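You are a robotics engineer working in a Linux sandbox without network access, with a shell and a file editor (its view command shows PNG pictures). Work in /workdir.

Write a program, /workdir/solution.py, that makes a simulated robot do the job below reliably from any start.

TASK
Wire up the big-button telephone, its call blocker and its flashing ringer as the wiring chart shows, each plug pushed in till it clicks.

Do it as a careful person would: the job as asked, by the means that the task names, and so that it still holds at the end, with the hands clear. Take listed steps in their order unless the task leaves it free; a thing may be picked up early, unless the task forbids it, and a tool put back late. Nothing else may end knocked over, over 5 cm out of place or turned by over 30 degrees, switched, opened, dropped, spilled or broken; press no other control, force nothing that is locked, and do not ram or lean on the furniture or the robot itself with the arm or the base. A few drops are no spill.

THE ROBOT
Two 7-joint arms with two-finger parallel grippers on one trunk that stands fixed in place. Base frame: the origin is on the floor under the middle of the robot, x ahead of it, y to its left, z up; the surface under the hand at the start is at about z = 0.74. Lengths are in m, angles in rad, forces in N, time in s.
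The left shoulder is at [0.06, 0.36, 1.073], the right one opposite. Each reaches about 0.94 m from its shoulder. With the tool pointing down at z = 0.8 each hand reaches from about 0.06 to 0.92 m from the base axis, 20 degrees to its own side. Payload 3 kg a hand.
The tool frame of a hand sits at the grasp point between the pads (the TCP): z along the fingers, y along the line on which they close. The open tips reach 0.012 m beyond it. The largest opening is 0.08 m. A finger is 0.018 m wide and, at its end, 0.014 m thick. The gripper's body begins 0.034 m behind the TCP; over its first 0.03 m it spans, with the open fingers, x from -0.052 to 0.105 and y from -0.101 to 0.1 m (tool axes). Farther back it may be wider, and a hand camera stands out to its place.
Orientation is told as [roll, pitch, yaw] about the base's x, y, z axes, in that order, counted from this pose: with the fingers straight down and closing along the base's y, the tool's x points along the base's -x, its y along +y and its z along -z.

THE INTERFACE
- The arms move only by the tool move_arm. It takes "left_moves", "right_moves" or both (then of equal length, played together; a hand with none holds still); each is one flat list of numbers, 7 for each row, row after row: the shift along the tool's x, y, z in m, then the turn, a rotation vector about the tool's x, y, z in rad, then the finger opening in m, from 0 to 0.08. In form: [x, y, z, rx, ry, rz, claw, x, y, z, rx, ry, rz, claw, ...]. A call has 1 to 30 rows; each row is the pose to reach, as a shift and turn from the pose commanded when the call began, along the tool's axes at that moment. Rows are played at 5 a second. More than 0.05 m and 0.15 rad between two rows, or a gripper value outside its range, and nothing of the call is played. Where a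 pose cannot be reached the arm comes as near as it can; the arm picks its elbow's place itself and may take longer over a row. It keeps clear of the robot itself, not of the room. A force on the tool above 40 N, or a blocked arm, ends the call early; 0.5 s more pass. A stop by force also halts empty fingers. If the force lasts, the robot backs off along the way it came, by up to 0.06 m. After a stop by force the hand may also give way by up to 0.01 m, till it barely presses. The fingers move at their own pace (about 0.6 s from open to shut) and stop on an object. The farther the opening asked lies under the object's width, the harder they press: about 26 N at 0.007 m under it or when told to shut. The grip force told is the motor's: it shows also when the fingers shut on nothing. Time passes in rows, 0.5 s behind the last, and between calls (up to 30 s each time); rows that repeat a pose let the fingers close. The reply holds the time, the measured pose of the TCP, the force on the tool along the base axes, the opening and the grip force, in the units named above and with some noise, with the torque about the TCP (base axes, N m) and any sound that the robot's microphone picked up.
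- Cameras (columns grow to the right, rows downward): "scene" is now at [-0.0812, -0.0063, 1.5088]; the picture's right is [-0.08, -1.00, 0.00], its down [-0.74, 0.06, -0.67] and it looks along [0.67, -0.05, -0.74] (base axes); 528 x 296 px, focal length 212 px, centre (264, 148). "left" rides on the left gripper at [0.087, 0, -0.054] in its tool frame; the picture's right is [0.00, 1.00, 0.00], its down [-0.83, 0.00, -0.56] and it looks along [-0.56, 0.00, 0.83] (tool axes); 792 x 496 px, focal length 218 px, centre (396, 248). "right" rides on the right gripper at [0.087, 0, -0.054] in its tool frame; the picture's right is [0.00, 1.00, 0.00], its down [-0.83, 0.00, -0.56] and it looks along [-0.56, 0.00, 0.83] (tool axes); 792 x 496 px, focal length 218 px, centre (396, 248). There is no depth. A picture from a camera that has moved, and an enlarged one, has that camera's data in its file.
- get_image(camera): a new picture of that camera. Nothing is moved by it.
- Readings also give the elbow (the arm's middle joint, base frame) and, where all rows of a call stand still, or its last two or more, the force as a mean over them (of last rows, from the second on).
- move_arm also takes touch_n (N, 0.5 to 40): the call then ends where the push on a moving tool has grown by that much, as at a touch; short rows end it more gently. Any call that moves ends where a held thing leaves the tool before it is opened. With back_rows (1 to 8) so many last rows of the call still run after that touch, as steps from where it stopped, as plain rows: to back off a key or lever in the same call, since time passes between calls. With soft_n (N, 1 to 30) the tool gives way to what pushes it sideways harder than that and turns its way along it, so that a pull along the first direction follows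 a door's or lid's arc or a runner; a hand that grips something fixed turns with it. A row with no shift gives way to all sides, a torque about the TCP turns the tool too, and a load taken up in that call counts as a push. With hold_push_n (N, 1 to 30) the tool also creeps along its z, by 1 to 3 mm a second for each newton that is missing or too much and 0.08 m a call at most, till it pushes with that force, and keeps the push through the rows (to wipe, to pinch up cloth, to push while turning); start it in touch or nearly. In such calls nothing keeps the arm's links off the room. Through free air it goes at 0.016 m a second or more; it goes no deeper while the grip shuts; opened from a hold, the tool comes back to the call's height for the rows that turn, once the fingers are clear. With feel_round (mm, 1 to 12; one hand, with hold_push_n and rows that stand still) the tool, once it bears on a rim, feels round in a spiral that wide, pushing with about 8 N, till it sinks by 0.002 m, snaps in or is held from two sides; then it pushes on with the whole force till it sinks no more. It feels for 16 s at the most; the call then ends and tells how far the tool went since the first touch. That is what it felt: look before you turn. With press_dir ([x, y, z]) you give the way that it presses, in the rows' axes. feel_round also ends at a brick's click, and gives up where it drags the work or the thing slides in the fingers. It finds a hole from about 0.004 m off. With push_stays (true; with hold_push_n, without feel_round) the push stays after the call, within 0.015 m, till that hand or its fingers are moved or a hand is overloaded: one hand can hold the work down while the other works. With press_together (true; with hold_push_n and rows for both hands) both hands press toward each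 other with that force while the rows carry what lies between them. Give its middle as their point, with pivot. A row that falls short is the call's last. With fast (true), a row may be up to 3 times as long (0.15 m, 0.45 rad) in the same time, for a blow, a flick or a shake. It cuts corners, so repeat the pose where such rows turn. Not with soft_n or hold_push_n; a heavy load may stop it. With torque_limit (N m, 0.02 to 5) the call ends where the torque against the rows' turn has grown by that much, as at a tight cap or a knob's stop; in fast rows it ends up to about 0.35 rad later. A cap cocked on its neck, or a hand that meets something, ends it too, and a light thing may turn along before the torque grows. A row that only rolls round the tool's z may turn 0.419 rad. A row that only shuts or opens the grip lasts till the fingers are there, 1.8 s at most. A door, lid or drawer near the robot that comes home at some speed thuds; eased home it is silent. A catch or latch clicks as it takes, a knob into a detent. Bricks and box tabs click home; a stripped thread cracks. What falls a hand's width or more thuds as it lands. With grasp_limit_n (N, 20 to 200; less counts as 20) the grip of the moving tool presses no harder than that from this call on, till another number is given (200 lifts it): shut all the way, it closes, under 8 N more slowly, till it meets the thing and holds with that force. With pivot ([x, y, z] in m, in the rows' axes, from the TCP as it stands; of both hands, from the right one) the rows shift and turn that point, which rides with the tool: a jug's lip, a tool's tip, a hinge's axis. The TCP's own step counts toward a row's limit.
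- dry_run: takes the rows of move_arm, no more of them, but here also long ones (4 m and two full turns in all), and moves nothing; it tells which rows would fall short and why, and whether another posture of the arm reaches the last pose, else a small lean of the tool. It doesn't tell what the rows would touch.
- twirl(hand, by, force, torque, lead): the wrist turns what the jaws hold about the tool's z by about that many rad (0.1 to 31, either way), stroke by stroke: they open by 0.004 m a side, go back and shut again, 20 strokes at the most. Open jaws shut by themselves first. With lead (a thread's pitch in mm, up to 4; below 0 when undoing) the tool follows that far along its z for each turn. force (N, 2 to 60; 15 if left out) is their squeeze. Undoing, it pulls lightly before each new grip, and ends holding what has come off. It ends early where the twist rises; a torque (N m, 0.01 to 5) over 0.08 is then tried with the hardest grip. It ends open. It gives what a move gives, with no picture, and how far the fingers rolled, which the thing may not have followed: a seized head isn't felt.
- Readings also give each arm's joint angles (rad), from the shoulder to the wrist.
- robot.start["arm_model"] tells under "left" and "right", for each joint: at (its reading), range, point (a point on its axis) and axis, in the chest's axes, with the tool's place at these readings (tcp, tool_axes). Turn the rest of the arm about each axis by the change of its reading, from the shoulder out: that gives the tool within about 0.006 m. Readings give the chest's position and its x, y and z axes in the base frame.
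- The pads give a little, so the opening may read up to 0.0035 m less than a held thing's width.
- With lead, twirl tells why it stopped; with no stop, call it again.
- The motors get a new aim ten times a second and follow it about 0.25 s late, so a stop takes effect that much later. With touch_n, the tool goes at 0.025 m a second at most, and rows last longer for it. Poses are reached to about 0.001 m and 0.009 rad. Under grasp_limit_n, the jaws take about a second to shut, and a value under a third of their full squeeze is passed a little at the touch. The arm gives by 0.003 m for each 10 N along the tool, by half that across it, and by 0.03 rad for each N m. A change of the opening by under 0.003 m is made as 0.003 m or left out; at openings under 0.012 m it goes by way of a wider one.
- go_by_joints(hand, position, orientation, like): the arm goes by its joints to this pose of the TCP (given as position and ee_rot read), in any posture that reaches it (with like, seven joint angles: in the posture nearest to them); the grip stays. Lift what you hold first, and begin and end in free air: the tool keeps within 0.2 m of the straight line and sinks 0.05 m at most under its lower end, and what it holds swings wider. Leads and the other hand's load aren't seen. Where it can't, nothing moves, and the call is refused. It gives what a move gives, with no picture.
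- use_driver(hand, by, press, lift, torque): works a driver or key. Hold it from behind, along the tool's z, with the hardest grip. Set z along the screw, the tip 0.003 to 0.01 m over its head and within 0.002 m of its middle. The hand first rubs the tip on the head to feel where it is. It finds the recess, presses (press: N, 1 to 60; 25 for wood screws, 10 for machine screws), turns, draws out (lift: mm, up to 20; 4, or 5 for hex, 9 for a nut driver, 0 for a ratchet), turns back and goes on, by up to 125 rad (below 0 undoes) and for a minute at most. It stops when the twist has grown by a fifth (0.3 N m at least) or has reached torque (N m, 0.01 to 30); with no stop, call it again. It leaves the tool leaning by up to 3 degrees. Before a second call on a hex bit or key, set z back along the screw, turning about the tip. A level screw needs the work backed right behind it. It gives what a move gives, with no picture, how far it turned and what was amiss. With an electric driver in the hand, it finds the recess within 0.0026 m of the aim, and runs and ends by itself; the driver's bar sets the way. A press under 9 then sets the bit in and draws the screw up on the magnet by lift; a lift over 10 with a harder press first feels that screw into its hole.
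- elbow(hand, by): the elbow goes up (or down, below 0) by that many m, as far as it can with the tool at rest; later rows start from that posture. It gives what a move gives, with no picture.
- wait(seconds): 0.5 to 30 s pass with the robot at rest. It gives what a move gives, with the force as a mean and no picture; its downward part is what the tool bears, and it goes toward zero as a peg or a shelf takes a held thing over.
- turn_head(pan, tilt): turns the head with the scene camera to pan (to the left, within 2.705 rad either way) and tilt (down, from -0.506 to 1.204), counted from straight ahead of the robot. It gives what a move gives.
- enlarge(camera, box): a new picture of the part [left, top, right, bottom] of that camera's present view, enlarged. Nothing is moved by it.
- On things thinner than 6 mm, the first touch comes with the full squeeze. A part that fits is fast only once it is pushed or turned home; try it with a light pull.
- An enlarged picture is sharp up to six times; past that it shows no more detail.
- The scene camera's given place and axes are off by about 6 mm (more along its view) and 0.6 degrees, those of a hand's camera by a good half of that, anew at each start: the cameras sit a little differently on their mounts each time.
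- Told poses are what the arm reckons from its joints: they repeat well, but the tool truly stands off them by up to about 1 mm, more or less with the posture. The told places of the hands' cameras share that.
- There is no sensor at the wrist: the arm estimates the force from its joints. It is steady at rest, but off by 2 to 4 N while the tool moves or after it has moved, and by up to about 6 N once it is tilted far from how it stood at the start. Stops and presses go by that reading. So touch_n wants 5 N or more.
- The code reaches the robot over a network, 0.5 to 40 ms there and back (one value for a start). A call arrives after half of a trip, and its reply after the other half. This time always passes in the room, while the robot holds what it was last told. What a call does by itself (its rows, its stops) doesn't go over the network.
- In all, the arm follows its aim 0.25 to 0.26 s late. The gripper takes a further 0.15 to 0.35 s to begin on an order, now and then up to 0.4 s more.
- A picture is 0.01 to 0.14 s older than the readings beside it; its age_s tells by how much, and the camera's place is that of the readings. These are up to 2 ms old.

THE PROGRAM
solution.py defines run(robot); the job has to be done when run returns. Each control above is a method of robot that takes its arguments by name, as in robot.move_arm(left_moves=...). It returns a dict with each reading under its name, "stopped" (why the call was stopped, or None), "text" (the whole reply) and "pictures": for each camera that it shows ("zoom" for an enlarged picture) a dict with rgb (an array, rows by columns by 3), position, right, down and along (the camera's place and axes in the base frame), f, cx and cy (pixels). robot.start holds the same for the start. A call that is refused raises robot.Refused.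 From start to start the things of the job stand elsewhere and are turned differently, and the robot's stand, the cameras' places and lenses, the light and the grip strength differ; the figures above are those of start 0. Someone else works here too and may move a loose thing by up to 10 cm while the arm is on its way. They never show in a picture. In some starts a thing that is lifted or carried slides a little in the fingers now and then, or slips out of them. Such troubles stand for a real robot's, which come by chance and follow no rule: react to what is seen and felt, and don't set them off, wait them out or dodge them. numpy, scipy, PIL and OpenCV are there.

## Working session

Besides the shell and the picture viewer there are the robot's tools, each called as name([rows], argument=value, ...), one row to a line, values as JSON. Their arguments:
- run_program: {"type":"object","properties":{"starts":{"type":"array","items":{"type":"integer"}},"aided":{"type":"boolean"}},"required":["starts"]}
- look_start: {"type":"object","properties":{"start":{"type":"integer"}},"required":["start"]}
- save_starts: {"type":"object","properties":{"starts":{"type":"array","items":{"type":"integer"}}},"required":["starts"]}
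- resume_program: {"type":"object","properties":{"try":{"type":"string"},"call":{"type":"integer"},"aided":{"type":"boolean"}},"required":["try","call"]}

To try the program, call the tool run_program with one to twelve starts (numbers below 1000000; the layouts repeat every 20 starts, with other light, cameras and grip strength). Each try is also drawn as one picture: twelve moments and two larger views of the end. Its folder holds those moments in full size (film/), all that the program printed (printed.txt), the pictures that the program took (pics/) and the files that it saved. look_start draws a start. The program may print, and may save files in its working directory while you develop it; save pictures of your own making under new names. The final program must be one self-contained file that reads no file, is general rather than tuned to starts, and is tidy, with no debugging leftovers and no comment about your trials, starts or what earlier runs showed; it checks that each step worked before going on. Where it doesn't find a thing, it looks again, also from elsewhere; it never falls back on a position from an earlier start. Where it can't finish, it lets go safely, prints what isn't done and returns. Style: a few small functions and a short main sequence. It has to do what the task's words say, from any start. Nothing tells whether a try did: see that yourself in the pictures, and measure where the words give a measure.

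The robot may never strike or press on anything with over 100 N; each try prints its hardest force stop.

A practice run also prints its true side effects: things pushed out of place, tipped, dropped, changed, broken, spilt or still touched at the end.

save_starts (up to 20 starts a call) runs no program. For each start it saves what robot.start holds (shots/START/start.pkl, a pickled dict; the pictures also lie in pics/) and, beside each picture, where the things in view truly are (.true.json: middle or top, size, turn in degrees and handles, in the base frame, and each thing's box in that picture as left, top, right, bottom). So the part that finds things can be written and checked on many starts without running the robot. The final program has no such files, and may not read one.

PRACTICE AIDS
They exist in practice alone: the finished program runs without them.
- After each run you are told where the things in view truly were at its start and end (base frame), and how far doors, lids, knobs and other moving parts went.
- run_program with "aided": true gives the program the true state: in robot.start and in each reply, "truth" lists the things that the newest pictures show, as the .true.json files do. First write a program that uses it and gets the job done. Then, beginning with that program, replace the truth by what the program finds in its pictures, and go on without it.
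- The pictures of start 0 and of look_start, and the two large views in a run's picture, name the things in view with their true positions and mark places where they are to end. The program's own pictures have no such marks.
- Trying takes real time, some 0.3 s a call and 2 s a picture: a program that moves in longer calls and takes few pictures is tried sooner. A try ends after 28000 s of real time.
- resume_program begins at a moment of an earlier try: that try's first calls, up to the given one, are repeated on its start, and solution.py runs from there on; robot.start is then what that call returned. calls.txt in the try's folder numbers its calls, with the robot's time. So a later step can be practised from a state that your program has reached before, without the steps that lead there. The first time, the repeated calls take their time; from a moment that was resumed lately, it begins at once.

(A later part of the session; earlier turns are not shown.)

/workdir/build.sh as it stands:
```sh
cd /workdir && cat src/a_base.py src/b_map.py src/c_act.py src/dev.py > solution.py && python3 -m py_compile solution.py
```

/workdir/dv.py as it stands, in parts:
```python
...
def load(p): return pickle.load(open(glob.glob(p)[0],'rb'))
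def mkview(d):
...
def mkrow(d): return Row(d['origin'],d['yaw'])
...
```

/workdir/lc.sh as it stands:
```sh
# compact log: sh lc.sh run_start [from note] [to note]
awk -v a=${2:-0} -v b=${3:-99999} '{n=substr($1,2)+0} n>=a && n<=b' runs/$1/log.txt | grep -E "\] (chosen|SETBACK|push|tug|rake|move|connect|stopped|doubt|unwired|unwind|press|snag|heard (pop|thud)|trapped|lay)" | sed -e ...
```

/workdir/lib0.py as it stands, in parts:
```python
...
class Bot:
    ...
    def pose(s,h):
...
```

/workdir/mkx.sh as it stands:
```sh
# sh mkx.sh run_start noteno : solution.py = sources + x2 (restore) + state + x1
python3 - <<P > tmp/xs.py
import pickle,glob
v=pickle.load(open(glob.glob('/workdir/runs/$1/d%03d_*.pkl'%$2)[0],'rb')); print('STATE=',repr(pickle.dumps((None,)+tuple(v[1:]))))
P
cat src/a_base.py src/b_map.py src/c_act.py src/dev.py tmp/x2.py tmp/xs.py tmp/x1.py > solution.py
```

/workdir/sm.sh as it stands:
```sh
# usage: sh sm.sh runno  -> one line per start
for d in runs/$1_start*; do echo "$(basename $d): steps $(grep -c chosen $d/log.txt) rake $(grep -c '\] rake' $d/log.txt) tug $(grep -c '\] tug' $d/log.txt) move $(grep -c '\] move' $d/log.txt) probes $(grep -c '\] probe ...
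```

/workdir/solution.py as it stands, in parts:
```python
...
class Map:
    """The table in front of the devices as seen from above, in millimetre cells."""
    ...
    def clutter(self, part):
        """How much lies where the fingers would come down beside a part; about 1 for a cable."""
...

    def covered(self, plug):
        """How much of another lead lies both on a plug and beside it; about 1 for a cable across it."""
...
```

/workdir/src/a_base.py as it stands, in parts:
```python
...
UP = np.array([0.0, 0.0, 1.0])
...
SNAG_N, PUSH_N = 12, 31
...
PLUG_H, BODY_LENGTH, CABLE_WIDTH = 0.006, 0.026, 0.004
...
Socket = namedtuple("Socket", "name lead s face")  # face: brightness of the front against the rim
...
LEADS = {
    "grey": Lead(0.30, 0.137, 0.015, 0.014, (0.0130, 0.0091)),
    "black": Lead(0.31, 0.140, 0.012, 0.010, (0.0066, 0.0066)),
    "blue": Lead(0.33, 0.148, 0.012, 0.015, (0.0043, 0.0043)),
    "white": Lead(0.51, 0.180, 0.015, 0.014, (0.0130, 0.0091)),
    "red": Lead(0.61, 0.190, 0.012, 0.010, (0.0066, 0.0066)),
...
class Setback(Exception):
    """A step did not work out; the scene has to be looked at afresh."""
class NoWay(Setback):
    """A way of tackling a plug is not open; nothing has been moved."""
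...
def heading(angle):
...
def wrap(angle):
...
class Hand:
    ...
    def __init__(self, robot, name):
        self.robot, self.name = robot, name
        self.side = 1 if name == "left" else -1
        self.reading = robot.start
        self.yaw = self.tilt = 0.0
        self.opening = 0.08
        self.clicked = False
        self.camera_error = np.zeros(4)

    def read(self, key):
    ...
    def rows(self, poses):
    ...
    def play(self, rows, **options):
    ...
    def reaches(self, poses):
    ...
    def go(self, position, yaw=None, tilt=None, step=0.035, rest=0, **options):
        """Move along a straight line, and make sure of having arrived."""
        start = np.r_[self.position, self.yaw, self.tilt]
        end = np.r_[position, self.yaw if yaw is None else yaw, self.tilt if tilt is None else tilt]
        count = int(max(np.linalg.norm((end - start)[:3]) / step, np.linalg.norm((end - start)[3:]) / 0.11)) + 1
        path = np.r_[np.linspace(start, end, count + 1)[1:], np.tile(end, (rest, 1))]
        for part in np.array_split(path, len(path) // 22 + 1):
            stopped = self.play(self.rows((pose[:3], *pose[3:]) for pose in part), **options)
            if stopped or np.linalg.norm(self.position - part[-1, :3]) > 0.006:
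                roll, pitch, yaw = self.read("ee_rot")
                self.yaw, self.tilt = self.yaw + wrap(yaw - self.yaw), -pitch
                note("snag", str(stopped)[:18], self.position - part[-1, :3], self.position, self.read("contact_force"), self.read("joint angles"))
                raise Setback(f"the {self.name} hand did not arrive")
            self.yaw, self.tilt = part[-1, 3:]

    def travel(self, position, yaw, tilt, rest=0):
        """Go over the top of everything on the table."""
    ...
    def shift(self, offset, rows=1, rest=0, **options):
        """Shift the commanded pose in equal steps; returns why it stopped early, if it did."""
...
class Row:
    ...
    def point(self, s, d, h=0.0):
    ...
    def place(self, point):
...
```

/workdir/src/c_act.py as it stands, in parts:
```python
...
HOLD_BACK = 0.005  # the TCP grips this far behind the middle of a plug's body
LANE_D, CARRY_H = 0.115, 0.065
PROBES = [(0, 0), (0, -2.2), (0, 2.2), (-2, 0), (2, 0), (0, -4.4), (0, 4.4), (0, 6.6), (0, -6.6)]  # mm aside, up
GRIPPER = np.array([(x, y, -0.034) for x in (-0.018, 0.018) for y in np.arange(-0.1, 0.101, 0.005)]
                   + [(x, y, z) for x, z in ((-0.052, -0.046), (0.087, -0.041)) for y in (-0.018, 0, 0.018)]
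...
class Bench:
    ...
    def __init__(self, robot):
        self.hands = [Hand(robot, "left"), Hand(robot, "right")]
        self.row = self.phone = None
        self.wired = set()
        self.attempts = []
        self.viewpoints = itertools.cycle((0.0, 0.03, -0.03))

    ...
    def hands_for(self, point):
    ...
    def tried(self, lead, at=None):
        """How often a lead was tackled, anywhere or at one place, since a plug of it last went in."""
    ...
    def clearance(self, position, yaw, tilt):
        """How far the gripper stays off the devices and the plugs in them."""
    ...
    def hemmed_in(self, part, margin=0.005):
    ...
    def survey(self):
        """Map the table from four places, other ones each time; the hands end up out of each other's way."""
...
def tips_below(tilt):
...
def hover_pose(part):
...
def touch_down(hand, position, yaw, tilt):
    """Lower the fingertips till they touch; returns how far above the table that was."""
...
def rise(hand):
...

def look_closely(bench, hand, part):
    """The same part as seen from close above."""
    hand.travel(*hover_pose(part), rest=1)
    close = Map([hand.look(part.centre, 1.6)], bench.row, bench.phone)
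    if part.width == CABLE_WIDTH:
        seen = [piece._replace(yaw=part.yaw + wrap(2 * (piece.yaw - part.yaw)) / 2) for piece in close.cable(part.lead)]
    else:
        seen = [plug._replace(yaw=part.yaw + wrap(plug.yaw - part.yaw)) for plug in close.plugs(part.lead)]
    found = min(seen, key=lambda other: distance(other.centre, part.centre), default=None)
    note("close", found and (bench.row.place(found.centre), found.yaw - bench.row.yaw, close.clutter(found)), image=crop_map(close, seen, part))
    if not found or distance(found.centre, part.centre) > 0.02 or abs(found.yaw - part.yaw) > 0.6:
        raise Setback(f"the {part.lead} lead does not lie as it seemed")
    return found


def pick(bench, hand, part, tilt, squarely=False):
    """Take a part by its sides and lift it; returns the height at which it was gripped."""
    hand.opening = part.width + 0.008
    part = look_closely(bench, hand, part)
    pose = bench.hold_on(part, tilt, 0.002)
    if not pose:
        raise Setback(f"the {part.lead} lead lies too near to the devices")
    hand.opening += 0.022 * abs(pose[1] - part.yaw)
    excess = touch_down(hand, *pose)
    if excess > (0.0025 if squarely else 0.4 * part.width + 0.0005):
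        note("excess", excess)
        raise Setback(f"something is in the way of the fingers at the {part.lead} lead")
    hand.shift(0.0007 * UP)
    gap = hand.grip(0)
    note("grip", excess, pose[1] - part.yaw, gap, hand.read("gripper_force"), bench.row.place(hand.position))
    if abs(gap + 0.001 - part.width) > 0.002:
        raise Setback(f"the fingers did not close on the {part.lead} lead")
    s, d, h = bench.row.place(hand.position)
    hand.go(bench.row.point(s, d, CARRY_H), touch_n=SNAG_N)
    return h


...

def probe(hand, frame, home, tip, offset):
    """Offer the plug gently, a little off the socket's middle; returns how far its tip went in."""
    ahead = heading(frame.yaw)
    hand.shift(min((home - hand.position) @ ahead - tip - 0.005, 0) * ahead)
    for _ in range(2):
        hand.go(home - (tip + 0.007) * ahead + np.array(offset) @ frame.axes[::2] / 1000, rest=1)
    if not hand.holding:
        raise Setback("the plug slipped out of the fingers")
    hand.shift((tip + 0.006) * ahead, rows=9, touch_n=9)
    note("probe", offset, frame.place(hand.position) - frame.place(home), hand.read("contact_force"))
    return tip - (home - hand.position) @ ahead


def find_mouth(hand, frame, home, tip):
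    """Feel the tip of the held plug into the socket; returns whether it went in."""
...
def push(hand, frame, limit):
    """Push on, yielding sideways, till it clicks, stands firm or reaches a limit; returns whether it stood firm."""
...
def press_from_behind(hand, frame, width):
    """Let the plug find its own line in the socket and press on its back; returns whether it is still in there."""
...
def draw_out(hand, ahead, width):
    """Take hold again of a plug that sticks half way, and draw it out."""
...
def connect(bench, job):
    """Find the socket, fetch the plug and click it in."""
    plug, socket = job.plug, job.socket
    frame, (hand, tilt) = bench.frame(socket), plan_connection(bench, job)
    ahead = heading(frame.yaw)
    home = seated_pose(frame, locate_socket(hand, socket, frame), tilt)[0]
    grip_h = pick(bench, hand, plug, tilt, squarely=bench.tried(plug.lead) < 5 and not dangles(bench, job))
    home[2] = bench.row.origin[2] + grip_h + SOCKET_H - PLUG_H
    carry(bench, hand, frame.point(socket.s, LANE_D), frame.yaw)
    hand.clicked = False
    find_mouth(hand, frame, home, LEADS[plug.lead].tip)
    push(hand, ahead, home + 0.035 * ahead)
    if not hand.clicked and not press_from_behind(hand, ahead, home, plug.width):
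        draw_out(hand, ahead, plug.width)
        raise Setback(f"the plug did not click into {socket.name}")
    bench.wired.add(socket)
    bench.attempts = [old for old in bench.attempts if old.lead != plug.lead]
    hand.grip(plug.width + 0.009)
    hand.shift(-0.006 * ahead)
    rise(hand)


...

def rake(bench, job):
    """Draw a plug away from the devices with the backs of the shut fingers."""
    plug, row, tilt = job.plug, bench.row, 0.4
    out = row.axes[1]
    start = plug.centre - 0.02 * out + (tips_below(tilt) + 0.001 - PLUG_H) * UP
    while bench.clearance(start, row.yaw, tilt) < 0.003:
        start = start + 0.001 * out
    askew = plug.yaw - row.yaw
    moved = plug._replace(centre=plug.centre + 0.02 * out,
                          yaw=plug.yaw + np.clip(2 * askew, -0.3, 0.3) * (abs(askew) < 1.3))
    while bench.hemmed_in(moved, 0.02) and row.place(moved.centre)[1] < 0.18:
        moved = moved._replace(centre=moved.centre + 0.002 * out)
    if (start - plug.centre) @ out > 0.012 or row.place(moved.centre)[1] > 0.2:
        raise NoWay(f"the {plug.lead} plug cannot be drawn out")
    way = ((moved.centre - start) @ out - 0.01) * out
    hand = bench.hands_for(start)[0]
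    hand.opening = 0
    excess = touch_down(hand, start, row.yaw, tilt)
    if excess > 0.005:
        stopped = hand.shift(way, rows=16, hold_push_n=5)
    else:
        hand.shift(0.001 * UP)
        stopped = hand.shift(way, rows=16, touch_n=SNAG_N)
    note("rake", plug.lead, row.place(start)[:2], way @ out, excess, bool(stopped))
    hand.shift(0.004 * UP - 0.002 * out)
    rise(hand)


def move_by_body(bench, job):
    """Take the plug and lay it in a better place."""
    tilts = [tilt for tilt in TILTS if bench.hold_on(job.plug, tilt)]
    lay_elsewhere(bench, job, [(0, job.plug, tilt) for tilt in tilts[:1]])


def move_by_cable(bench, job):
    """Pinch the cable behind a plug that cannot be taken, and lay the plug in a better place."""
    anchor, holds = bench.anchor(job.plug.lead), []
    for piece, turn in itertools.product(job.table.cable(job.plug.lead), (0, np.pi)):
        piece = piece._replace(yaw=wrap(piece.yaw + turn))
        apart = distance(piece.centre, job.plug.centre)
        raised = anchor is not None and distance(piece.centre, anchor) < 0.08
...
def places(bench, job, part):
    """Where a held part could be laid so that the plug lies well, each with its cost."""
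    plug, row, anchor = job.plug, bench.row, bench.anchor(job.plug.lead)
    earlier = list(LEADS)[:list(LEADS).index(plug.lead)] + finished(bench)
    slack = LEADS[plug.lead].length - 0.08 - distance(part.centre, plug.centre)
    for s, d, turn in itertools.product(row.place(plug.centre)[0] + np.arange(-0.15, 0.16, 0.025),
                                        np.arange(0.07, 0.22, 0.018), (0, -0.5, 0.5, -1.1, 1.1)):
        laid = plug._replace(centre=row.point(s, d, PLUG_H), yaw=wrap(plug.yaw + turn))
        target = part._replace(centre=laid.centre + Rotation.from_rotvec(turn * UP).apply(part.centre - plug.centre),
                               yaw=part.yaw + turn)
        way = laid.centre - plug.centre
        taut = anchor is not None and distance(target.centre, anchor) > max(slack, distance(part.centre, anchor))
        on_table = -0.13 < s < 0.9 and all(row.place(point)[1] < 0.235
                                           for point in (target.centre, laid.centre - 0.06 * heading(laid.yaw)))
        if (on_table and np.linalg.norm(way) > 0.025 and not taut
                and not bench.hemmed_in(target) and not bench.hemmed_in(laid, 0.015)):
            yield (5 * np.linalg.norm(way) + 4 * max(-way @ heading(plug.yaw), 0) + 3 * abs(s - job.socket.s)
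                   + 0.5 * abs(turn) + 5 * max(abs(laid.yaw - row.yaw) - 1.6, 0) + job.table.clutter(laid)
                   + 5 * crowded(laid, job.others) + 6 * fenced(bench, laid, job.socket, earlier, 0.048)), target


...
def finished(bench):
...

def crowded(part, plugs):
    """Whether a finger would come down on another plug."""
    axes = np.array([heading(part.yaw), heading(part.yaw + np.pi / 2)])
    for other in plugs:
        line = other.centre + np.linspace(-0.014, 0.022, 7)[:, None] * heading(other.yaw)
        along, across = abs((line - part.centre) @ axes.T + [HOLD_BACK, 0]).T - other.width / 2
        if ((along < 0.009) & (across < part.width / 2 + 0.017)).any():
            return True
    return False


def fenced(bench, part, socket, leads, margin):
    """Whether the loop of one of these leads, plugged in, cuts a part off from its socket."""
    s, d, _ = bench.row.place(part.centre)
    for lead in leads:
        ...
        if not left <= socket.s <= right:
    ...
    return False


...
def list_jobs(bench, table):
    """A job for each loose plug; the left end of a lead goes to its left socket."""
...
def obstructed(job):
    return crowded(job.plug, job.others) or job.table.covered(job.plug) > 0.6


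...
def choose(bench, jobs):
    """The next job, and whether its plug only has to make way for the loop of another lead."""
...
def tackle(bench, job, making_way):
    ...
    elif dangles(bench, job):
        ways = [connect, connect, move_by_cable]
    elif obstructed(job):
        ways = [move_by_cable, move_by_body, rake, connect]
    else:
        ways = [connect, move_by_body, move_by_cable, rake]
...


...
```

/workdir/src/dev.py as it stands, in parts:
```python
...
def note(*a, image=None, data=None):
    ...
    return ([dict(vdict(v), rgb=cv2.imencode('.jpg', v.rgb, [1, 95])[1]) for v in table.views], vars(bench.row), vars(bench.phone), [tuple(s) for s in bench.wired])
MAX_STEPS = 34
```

```bash
cd /workdir && python3 -c "
import glob,cv2,numpy as np
cv2.imwrite('tmp/v.png',np.vstack([cv2.imread(f)[40:,400:1000] for f in sorted(glob.glob('runs/027*/n*survey.jpg'))]))"
```

```text
(no output)
```

View /workdir/tmp/v.png

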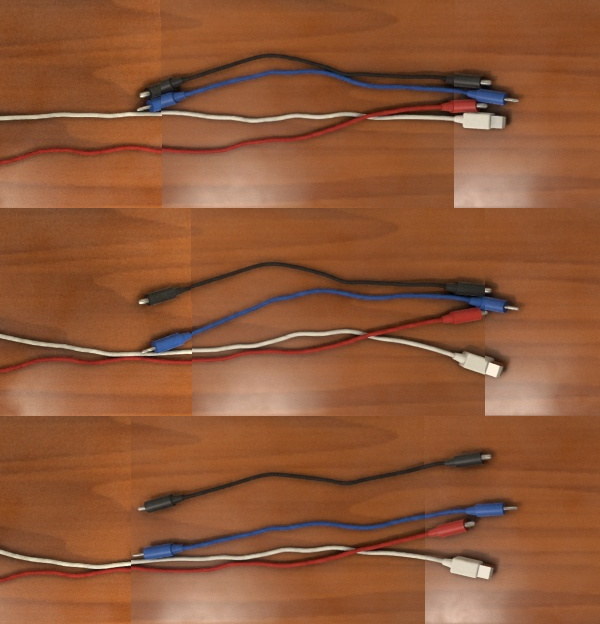

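```bash
cd /workdir; sh lc.sh 020_start4 | sed 's/|unwind[^|]*//g; s/SETBACK something is in the way of the fingers/INWAY/; s/push True[^|]*/OK/' | cut -c1-110 | sed -n '1,16p;28,36p'; python3 sv.py 020_start4 0 12
```

```text
[11c30] black .592 .068 -1.365 |rake black [.592 .048] .078 -.000 False
[15c51] black .589 .131 -1.121 |connect right power block 6 V .3 .005 |INWAY
[25c81] black .588 .13 -1.086 |connect right power block 6 V .3 .005 |OK
[37c131] white* .1 .124 1.531 |move .6 [.1 .124] [.15 .178] .0
[43c158] grey -.043 .096 1.601 |connect left line terminal LINE .4 .005 |OK
[55c206] grey .223 .084 -1.069 |tug 1.489 [.189 .102] [.114 .142] .0
[61c232] grey .164 .156 -1.139 |tug 1.840 [.075 .188] [.050 .156] .0
[67c259] grey .150 .164 -1.331 |tug 1.736 [.062 .189] [.062 .148] .0 
[74c286] grey .151 .164 -1.348 |move .344 [.151 .164] [.151 .124 ] .0 |INWAY
[81c306] grey .151 .164 -1.348 |rake grey [.151 .144 ] .03 -.000 True 
[86c328] grey .152 .184 -1.470 |tug 1.939 [.048 .190] [.048 .147] .0
[92c354] grey .148 .184 -1.470 |move .346 [.148 .184] [.148 .142] .0 |INWAY
[99c374] grey .147 .184 -1.470 |connect left call blocker LINE .12 .007 |INWAY
[109c400] grey .146 .185 -1.488 |tug 2.064 [.033 .180] [.033 .137] .0
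[115c426] grey .138 .187 -1.505 |tug 2.108 [.022 .165 ] [-.002 .137] .0 |SETBACK the fingers did not close on 
[208c767] blue .433 .165 1.740 |connect right telephone BELL .3 .005 |push False True -.023 [-33.1 -.5 3.4] |p
[222c855] white .138 .220 2.089 |tug 2.286 [.224 .167 ] [.189 .190] -.5
[228c882] white .094 .200 1.723 |tug 2.477 [.199 .181] [.220 .176] -.5
[234c908] white .112 .194 1.636 |tug 2.588 [.241 .179] [.266 .127 ] .0
[240c935] white .137 .178 1.985 |tug 1.620 [.194 .154] [.149 .183] -.5
[246c961] white .089 .171 1.374 |connect left call blocker PHONE .12 .007 |push False True -.042 [-32.2 1. 9.4
[260c1029] white .584 .204 -1.697 |connect right telephone LINE .12 .007 |OK
[272c1076] red .723 .085 -1.104 |connect right flashing ringer 9 V .3 .005 |OK
35
```

View /workdir/tmp/v.png

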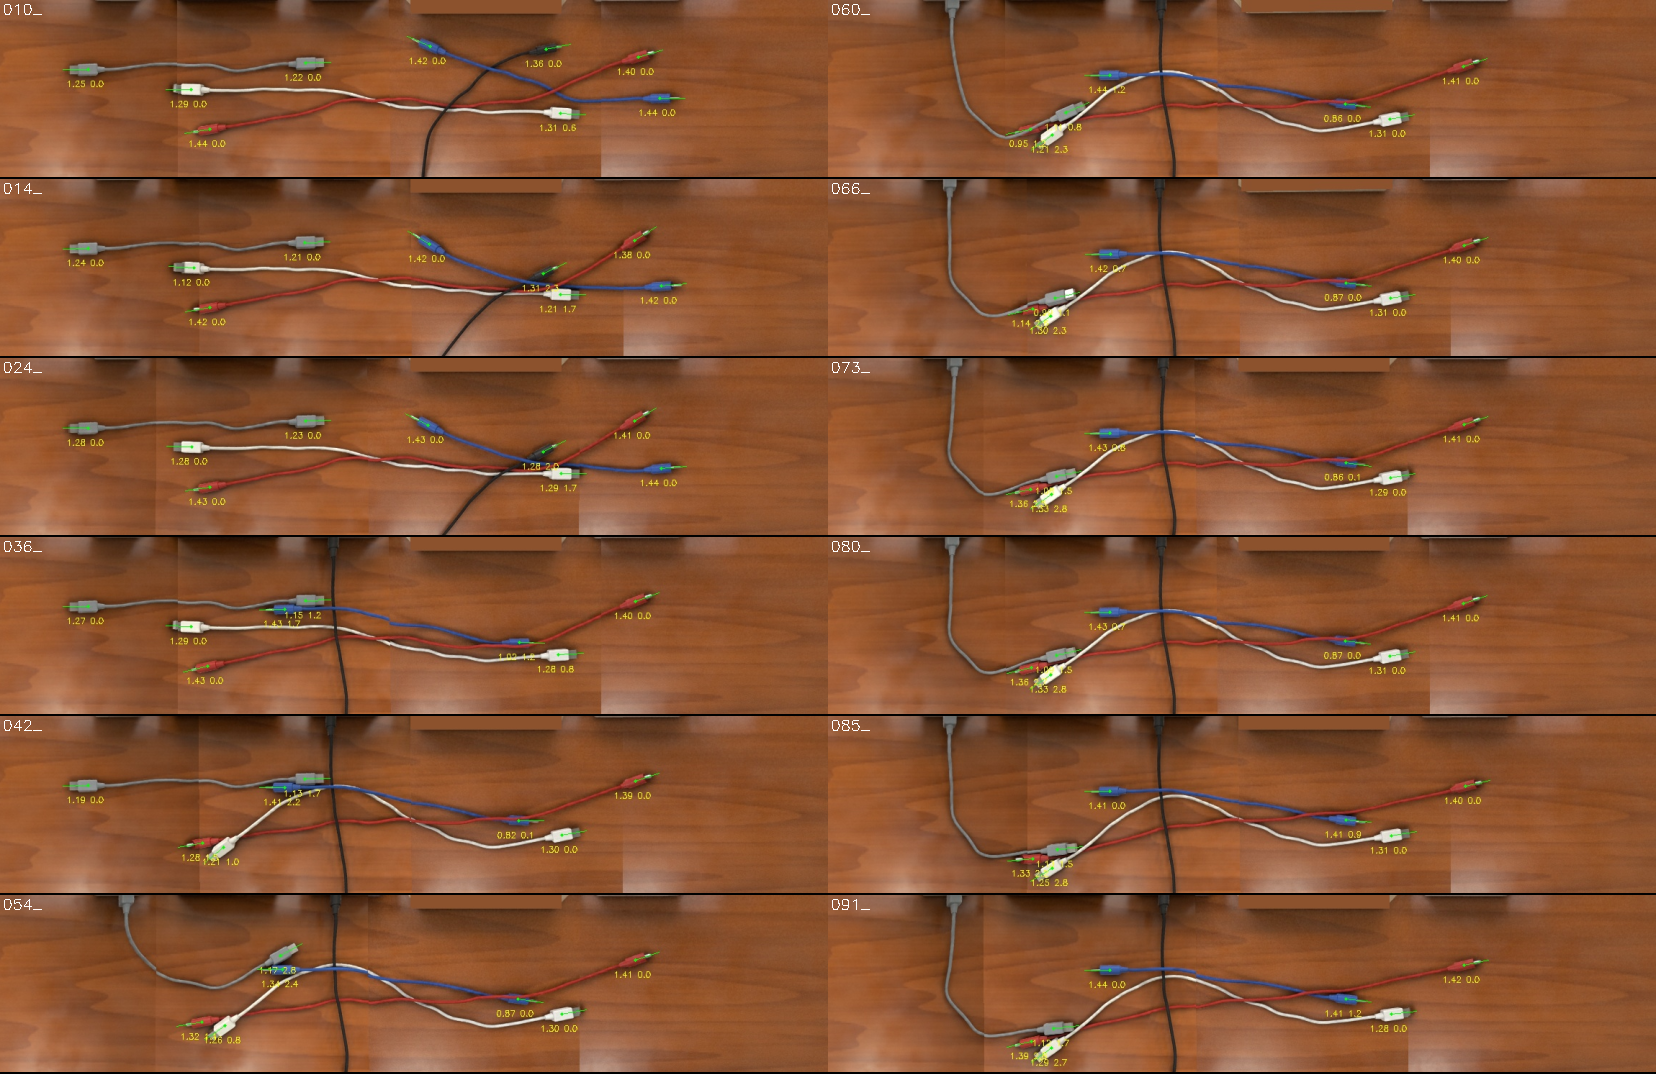

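```bash
cd /workdir && awk '{n=substr($1,2)+0} n>=173 && n<=200' runs/020_start16/log.txt | grep -v -E "phone|survey" | sed 's/  */ /g' | cut -c1-170
```

```text
[174 c745] chosen blue 0.551 0.06 0.006 -0.0928 10.0697
[175 c746] tug 1.6654 [0.5549 0.1235] [0.6049 0.1695] 0.0
[176 c748] close (array([0.5552, 0.1215, 0.006 ]), np.float64(0.4706721572187539), np.float32(0.014362636))
[177 c755] stopped stopped in row 1 (right hand): the force on the tool passed its limit at 40 N (the readings are from after the stop); the commanded pose is now the mea
[178 c755] grip 0.0 0.0 0.0034 0.3 [0.5579 0.1256 0.012 ]
[179 c762] stopped stopped in row 2 (right hand): the force on the tool passed its limit at 50 N (the readings are from after the stop); the commanded pose is now the mea
[180 c762] snag stopped in row 2 ( [ 0.0031 -0.0023 -0.0779] [ 0.4401 -0.1946 0.8628] [ 9.8 -0.1 -10.5] [0.202 0.037 0.204 2.684 0.026 0.417 0.026]
[181 c763] stopped stopped in row 5 (right hand): the force on the tool passed its limit at 57 N (the readings are from after the stop); the commanded pose is now the mea
[182 c763] snag stopped in row 5 ( [-0.0613 -0.0473 -0.0691] [ 0.5234 -0.1516 0.9116] [ 0.8 -4. -13.2] [0.206 0.113 0.209 2.41 0.007 0.562 0.321]
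[183 c763] SETBACK the right hand did not arrive
[184 c764] stopped stopped in row 3 (right hand): the force on the tool passed its limit at 53 N (the readings are from after the stop); the commanded pose is now the mea
[185 c764] snag stopped in row 3 ( [-0.046 -0.0432 -0.0668] [ 0.5387 -0.1475 0.9139] [ -0.2 -4.7 -12.1] [ 0.215 0.148 0.201 2.354 -0.037 0.583 0.401]
[186 c764] SETBACK the right hand did not arrive
[187 c765] stopped stopped in row 3 (right hand): the force on the tool passed its limit at 49 N (the readings are from after the stop); the commanded pose is now the mea
[188 c765] snag stopped in row 3 ( [-0.0349 -0.0403 -0.0669] [ 0.5498 -0.1446 0.9138] [ -1.3 -7.1 -13.8] [ 0.218 0.176 0.194 2.314 -0.051 0.597 0.456]
[189 c765] SETBACK the right hand did not arrive
[190 c766] stopped stopped in row 2 (right hand): the force on the tool passed its limit at 48 N (the readings are from after the stop); the commanded pose is now the mea
[191 c766] snag stopped in row 2 ( [-0.0293 -0.0396 -0.0661] [ 0.5554 -0.1439 0.9146] [ -0.3 -7. -16.1] [ 0.222 0.19 0.188 2.293 -0.059 0.604 0.485]
[192 c766] SETBACK the right hand did not arrive
[193 c767] stopped stopped in row 3 (right hand): the force on the tool passed its limit at 60 N (the readings are from after the stop); the commanded pose is now the mea
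[194 c767] snag stopped in row 3 ( [-0.0241 -0.0391 -0.0672] [ 0.5606 -0.1434 0.9135] [ -1.1 -6.4 -14.4] [ 0.218 0.204 0.187 2.274 -0.044 0.614 0.487]
[195 c767] SETBACK the right hand did not arrive
[196 c768] stopped stopped in row 2 (right hand): the force on the tool passed its limit at 68 N (the readings are from after the stop); the commanded pose is now the mea
[197 c768] snag stopped in row 2 ( [-0.0208 -0.0388 -0.0675] [ 0.5639 -0.1431 0.9132] [ -0.7 -5.2 -12.8] [ 0.223 0.211 0.182 2.265 -0.052 0.613 0.513]
[198 c768] SETBACK the right hand did not arrive
[199 c769] stopped stopped in row 3 (right hand): the force on the tool passed its limit at 49 N (the readings are from after the stop); the commanded pose is now the mea
[200 c769] snag stopped in row 3 ( [-0.0181 -0.0376 -0.0671] [ 0.5666 -0.1419 0.9136] [ -2.8 -6.9 -16.3] [ 0.229 0.22 0.176 2.246 -0.063 0.63 0.525]
```

```bash
cd /workdir && ls runs/020_start16/film | head -20; python3 -c "
import cv2
im=cv2.imread('runs/020_start16/film.png'); print(im.shape); h=im.shape[0]; cv2.imwrite('tmp/v.png',cv2.resize(im[int(h*.55):],None,fx=.7,fy=.7,interpolation=cv2.INTER_AREA))"
```

```text
00_0s.png
01_37s.png
02_87s.png
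03_126s.png
04_176s.png
05_244s.png
06_377s.png
07_522s.png
08_647s.png
09_758s.png
10_933s.png
11_1086s.png
(1000, 1280, 3)
```

View /workdir/tmp/v.png

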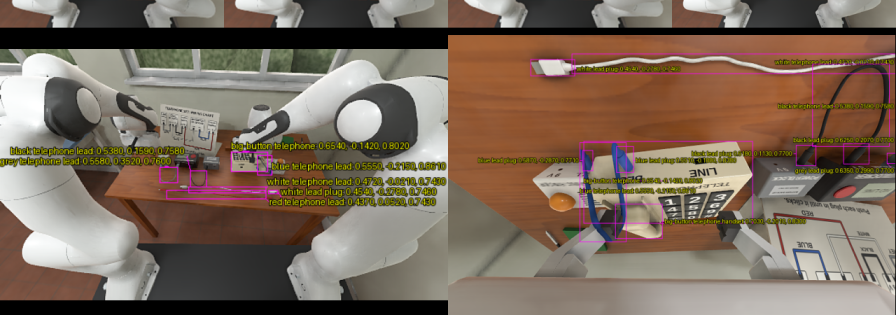

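```bash
cd /workdir && python3 - <<'E'
s=open('src/c_act.py').read()
def rep(a,b):
    global s
    assert s.count(a)==1,(s.count(a),a)
    s=s.replace(a,b)
rep('''    find_mouth(hand, frame, home, LEADS[plug.lead].tip)
    push(hand, ahead, home + 0.035 * ahead)
    if not hand.clicked and not press_from_behind(hand, ahead, home, plug.width):
        draw_out(hand, ahead, plug.width)
        raise Setback(f"the plug did not click into {socket.name}")
''','''    if not find_mouth(hand, frame, home, LEADS[plug.lead].tip):
        hand.shift(-0.05 * ahead, rows=5, touch_n=SNAG_N)
        raise Setback(f"the plug did not go into {socket.name}")
    push(hand, frame, home + 0.035 * ahead)
    if not hand.clicked and not press_from_behind(hand, frame, plug.width):
        raise Setback(f"the plug did not stay in {socket.name}")
    if not hand.clicked and frame is bench.row:
        draw_out(hand, ahead, plug.width)
        raise Setback(f"the plug did not click into {socket.name}")
    if not hand.clicked:  # drawing it out would drag the telephone along
        bench.unclicked.add(socket)
''')
rep("        self.wired = set()\n","        self.wired, self.unclicked = set(), set()\n")
rep('''def probe(hand''','''def drag_pose(point, yaw, tilt):
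    """The pose that puts the lowest edge of the shut fingertips on the table at a point."""
    edge = 0.012 * np.sin(tilt) - np.copysign(0.009, tilt) * np.cos(tilt)
    return point - edge * heading(yaw) + (tips_below(tilt) + 0.001 - PLUG_H) * UP, yaw, tilt


def drag(hand, pose, way):
    """Draw the shut fingertips along just above the table, or bearing lightly on what they came down on."""
    hand.opening = 0
    excess = touch_down(hand, *pose)
    if excess > 0.005:
        stopped = hand.shift(way, rows=16, hold_push_n=4, press_dir=(hand.axes.T @ -UP).tolist())
    else:
        hand.shift(0.002 * UP)
        stopped = hand.shift(way, rows=16, touch_n=SNAG_N)
    note("drag", excess, bool(stopped))
    hand.shift(0.005 * UP - 0.002 * way / np.linalg.norm(way))
    rise(hand)


def probe(hand''')
old=s[s.index('def rake'):s.index('def move_by_body')]
rep(old,'''def rake(bench, job):
    """Draw a plug away from the devices with the backs of the shut fingers."""
    plug, row = job.plug, bench.row
    out = row.axes[1]
    start = plug.centre - 0.016 * out
    while bench.clearance(*drag_pose(start, row.yaw, DRAG_TILT)) < 0.003:
        start = start + 0.001 * out
    askew = plug.yaw - row.yaw
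    moved = plug._replace(centre=plug.centre + 0.02 * out,
                          yaw=plug.yaw + np.clip(2 * askew, -0.3, 0.3) * (abs(askew) < 1.3))
    while bench.hemmed_in(moved, 0.02) and row.place(moved.centre)[1] < 0.18:
        moved = moved._replace(centre=moved.centre + 0.002 * out)
    if (start - plug.centre) @ out > 0.016 or row.place(moved.centre)[1] > 0.2:
        raise NoWay(f"the {plug.lead} plug cannot be drawn out")
    note("rake", plug.lead, row.place(start)[:2], (moved.centre - start) @ out)
    drag(bench.hands_for(start)[0], drag_pose(start, row.yaw, DRAG_TILT), ((moved.centre - start) @ out - 0.006) * out)


def partings(bench, job):
    """Ways to slide the plug, or one that lies against it, sideways off the other; each with its cost."""
    plugs = [job.plug] + job.others
    for other, turn in itertools.product(job.others, (np.pi / 2, -np.pi / 2)):
        for mover, stayer in ((job.plug, other), (other, job.plug)):
            aside = heading(mover.yaw + turn)
            moved = mover._replace(centre=mover.centre + PARTING * aside)
            after = [moved if plug is mover else plug for plug in plugs]
            if (mover.width and crowded(job.plug, [other]) and (mover.centre - stayer.centre) @ aside > -0.003
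                    and 0.04 < bench.row.place(moved.centre)[1] < 0.225):
                yield (2 * crowded(after[0], after[1:]) + crowded(moved, [plug for plug in after if plug is not moved])
                       + 1.5 * bench.hemmed_in(moved) + 3 * fenced(bench, moved, job.socket, finished(bench), 0.015)
                       + 2 * bench.tried(None, mover.centre)), mover, turn


def separate(bench, job):
    """Make room for a finger between two plugs that lie side by side."""
    for cost, mover, turn in sorted(partings(bench, job), key=lambda parting: parting[0]):
        aside, hand = heading(mover.yaw + turn), bench.hands_for(mover.centre)[0]
        yaw = bench.row.yaw + wrap(2 * (mover.yaw + turn - bench.row.yaw)) / 2
        tilt = -DRAG_TILT * (aside @ heading(yaw))
        path = [drag_pose(mover.centre + way * aside, yaw, tilt) for way in (-0.005, PARTING)]
        if min(bench.clearance(*pose) for pose in path) > 0.005 and hand.reaches(path):
            note("part", mover.lead, cost, tilt)
            bench.attempts.append(mover._replace(lead=None))
            mover = look_closely(bench, hand, mover, yaw)
            return drag(hand, drag_pose(mover.centre - 0.005 * aside, yaw, tilt), PARTING * aside)
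    raise NoWay(f"the {job.plug.lead} plug cannot be parted from the others")


''')
rep('''def look_closely(bench, hand, part):
    """The same part as seen from close above."""
    hand.travel(*hover_pose(part), rest=1)''','''def look_closely(bench, hand, part, yaw):
    """The same part as seen from close above."""
    hand.travel(*hover_pose(part._replace(yaw=yaw)), rest=1)''')
rep("part = look_closely(bench, hand, part)","part = look_closely(bench, hand, part, part.yaw)")
rep("LANE_D, CARRY_H = 0.115, 0.065\n","LANE_D, CARRY_H = 0.115, 0.065\nDRAG_TILT, PARTING = 0.4, 0.03\n")
old=s[s.index('def crowded'):s.index('def fenced')]
rep(old,'''def crowded(part, plugs, margin=0.0):
    """On how many of these plugs a finger would come down beside a part."""
    axes, count = np.array([heading(part.yaw), heading(part.yaw + np.pi / 2)]), 0
    for other in plugs:
        line = other.centre + np.linspace(-0.014, 0.022, 7)[:, None] * heading(other.yaw)
        along, across = abs((line - part.centre) @ axes.T + [HOLD_BACK, 0]).T - other.width / 2 - margin
        count += int(((along < 0.009) & (across < part.width / 2 + 0.017)).any())
    return count


''')
rep("+ 5 * crowded(laid, job.others) + 6 *","+ 4 * crowded(laid, job.others) + crowded(laid, job.others, 0.015)\n                   + 6 *")
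rep('''    return crowded(job.plug, job.others) or job.table.covered(job.plug) > 0.6''','''    return crowded(job.plug, job.others) > 0 or job.table.covered(job.plug) > 0.6''')
rep('''    elif obstructed(job):
        ways = [move_by_cable, move_by_body, rake, connect]
''','''    elif crowded(plug, job.others):
        ways = [separate, separate, move_by_body, move_by_cable, rake]
    elif obstructed(job):
        ways = [move_by_body, move_by_cable, connect, rake]
    elif job.table.clutter(plug) > 0.6 and bench.tried(plug.lead) < 4:
        ways = [move_by_body, connect]
''')
rep("ways = [connect, connect, move_by_cable]","ways = [separate] * crowded(plug, job.others) + [connect, connect, move_by_cable]")
open('src/c_act.py','w').write(s)
s=open('src/a_base.py').read()
rep('''        self.clicked = False
''','''        self.clicked = False
        self.wary = 0  # so many of the next moves are slow and guarded, after a snag
''')
rep('''        for part in np.array_split(path, len(path) // 22 + 1):
            stopped = self.play(self.rows((pose[:3], *pose[3:]) for pose in part), **options)
''','''        if self.wary:
            self.wary -= 1
            options.setdefault("touch_n", 2 * SNAG_N)
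        for part in np.array_split(path, len(path) // 22 + 1):
            stopped = self.play(self.rows((pose[:3], *pose[3:]) for pose in part), **options)
            self.wary = 3 if stopped else self.wary
''')
open('src/a_base.py','w').write(s)
E
sed -i 's/MAX_STEPS = 34/MAX_STEPS = 40/' src/dev.py
cat > lc.sh <<'E'
# compact log: sh lc.sh run_start [from note] [to note]
awk -v a=${2:-0} -v b=${3:-99999} '{n=substr($1,2)+0} n>=a && n<=b' runs/$1/log.txt | grep -E "\] (chosen|SETBACK|push|tug|rake|move|connect|stopped|doubt|unwired|press|part|snag|excess|heard (pop|thud)|lay)|drag.*True" | sed -e 's/  */ /g; s/\[ /[/g; s/\([0-9]\.[0-9][0-9][0-9]\)[0-9]*/\1/g; s/0\.\([0-9]\)/.\1/g; s/stopped stopped in//; s/the force on the tool passed its limit at//; s/(the readings.*//; s/SETBACK something is in the way.*/INWAY/; s/push True.*/OK/; s/rake .*/rake/; s/\(connect [lr]\)[a-z]*/\1/' | awk '/chosen/{printf "\n%s%s %s %s %s %.1f", $1,$2,$4,$5,$6,$8; next} {$1="";$2=""; printf " |%s", substr($0,3,46)}'; echo
E
sed -i "s/ tug \$(grep/ part \$(grep -c '\\\\] part' \$d\/log.txt) tug \$(grep/" sm.sh
sh build.sh; python3 -m pyflakes solution.py 2>/dev/null | head; cat > tmp/t4.py <<'E'
exec(open('/workdir/dv.py').read())
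class B(Bench):
    def __init__(s): s.attempts=[]
for p in ['020_start13/d086','020_start13/d050','020_start4/d060','020_start4/d085','020_start2/d180']:
    views,row,phone,wired=load('/workdir/runs/'+p+'*'); b=B(); b.row=mkrow(row); b.phone=mkrow(phone); b.wired={Socket(*w) for w in wired}
    m=Map([mkview(v) for v in views],b.row,b.phone)
    j,mw=choose(b,list_jobs(b,m)); print(p,j.plug.lead,mw,crowded(j.plug,j.others),[(float(c),m.lead,round(t,1)) for c,m,t in partings(b,j)])
E
python3 tmp/t4.py
```

```text
020_start13/d086 black False 1 [(0.0, 'blue', 1.6), (1.5, 'black', -1.6)]
020_start13/d050 black False 1 [(0.0, 'blue', 1.6), (1.5, 'black', -1.6)]
020_start4/d060 grey False 1 [(0.0, 'grey', 1.6), (0.0, 'white', 1.6)]
020_start4/d085 grey False 1 [(0.0, 'grey', 1.6)]
020_start2/d180 white False 1 [(0.0, 'white', 1.6), (0.0, 'red', -1.6)]
```

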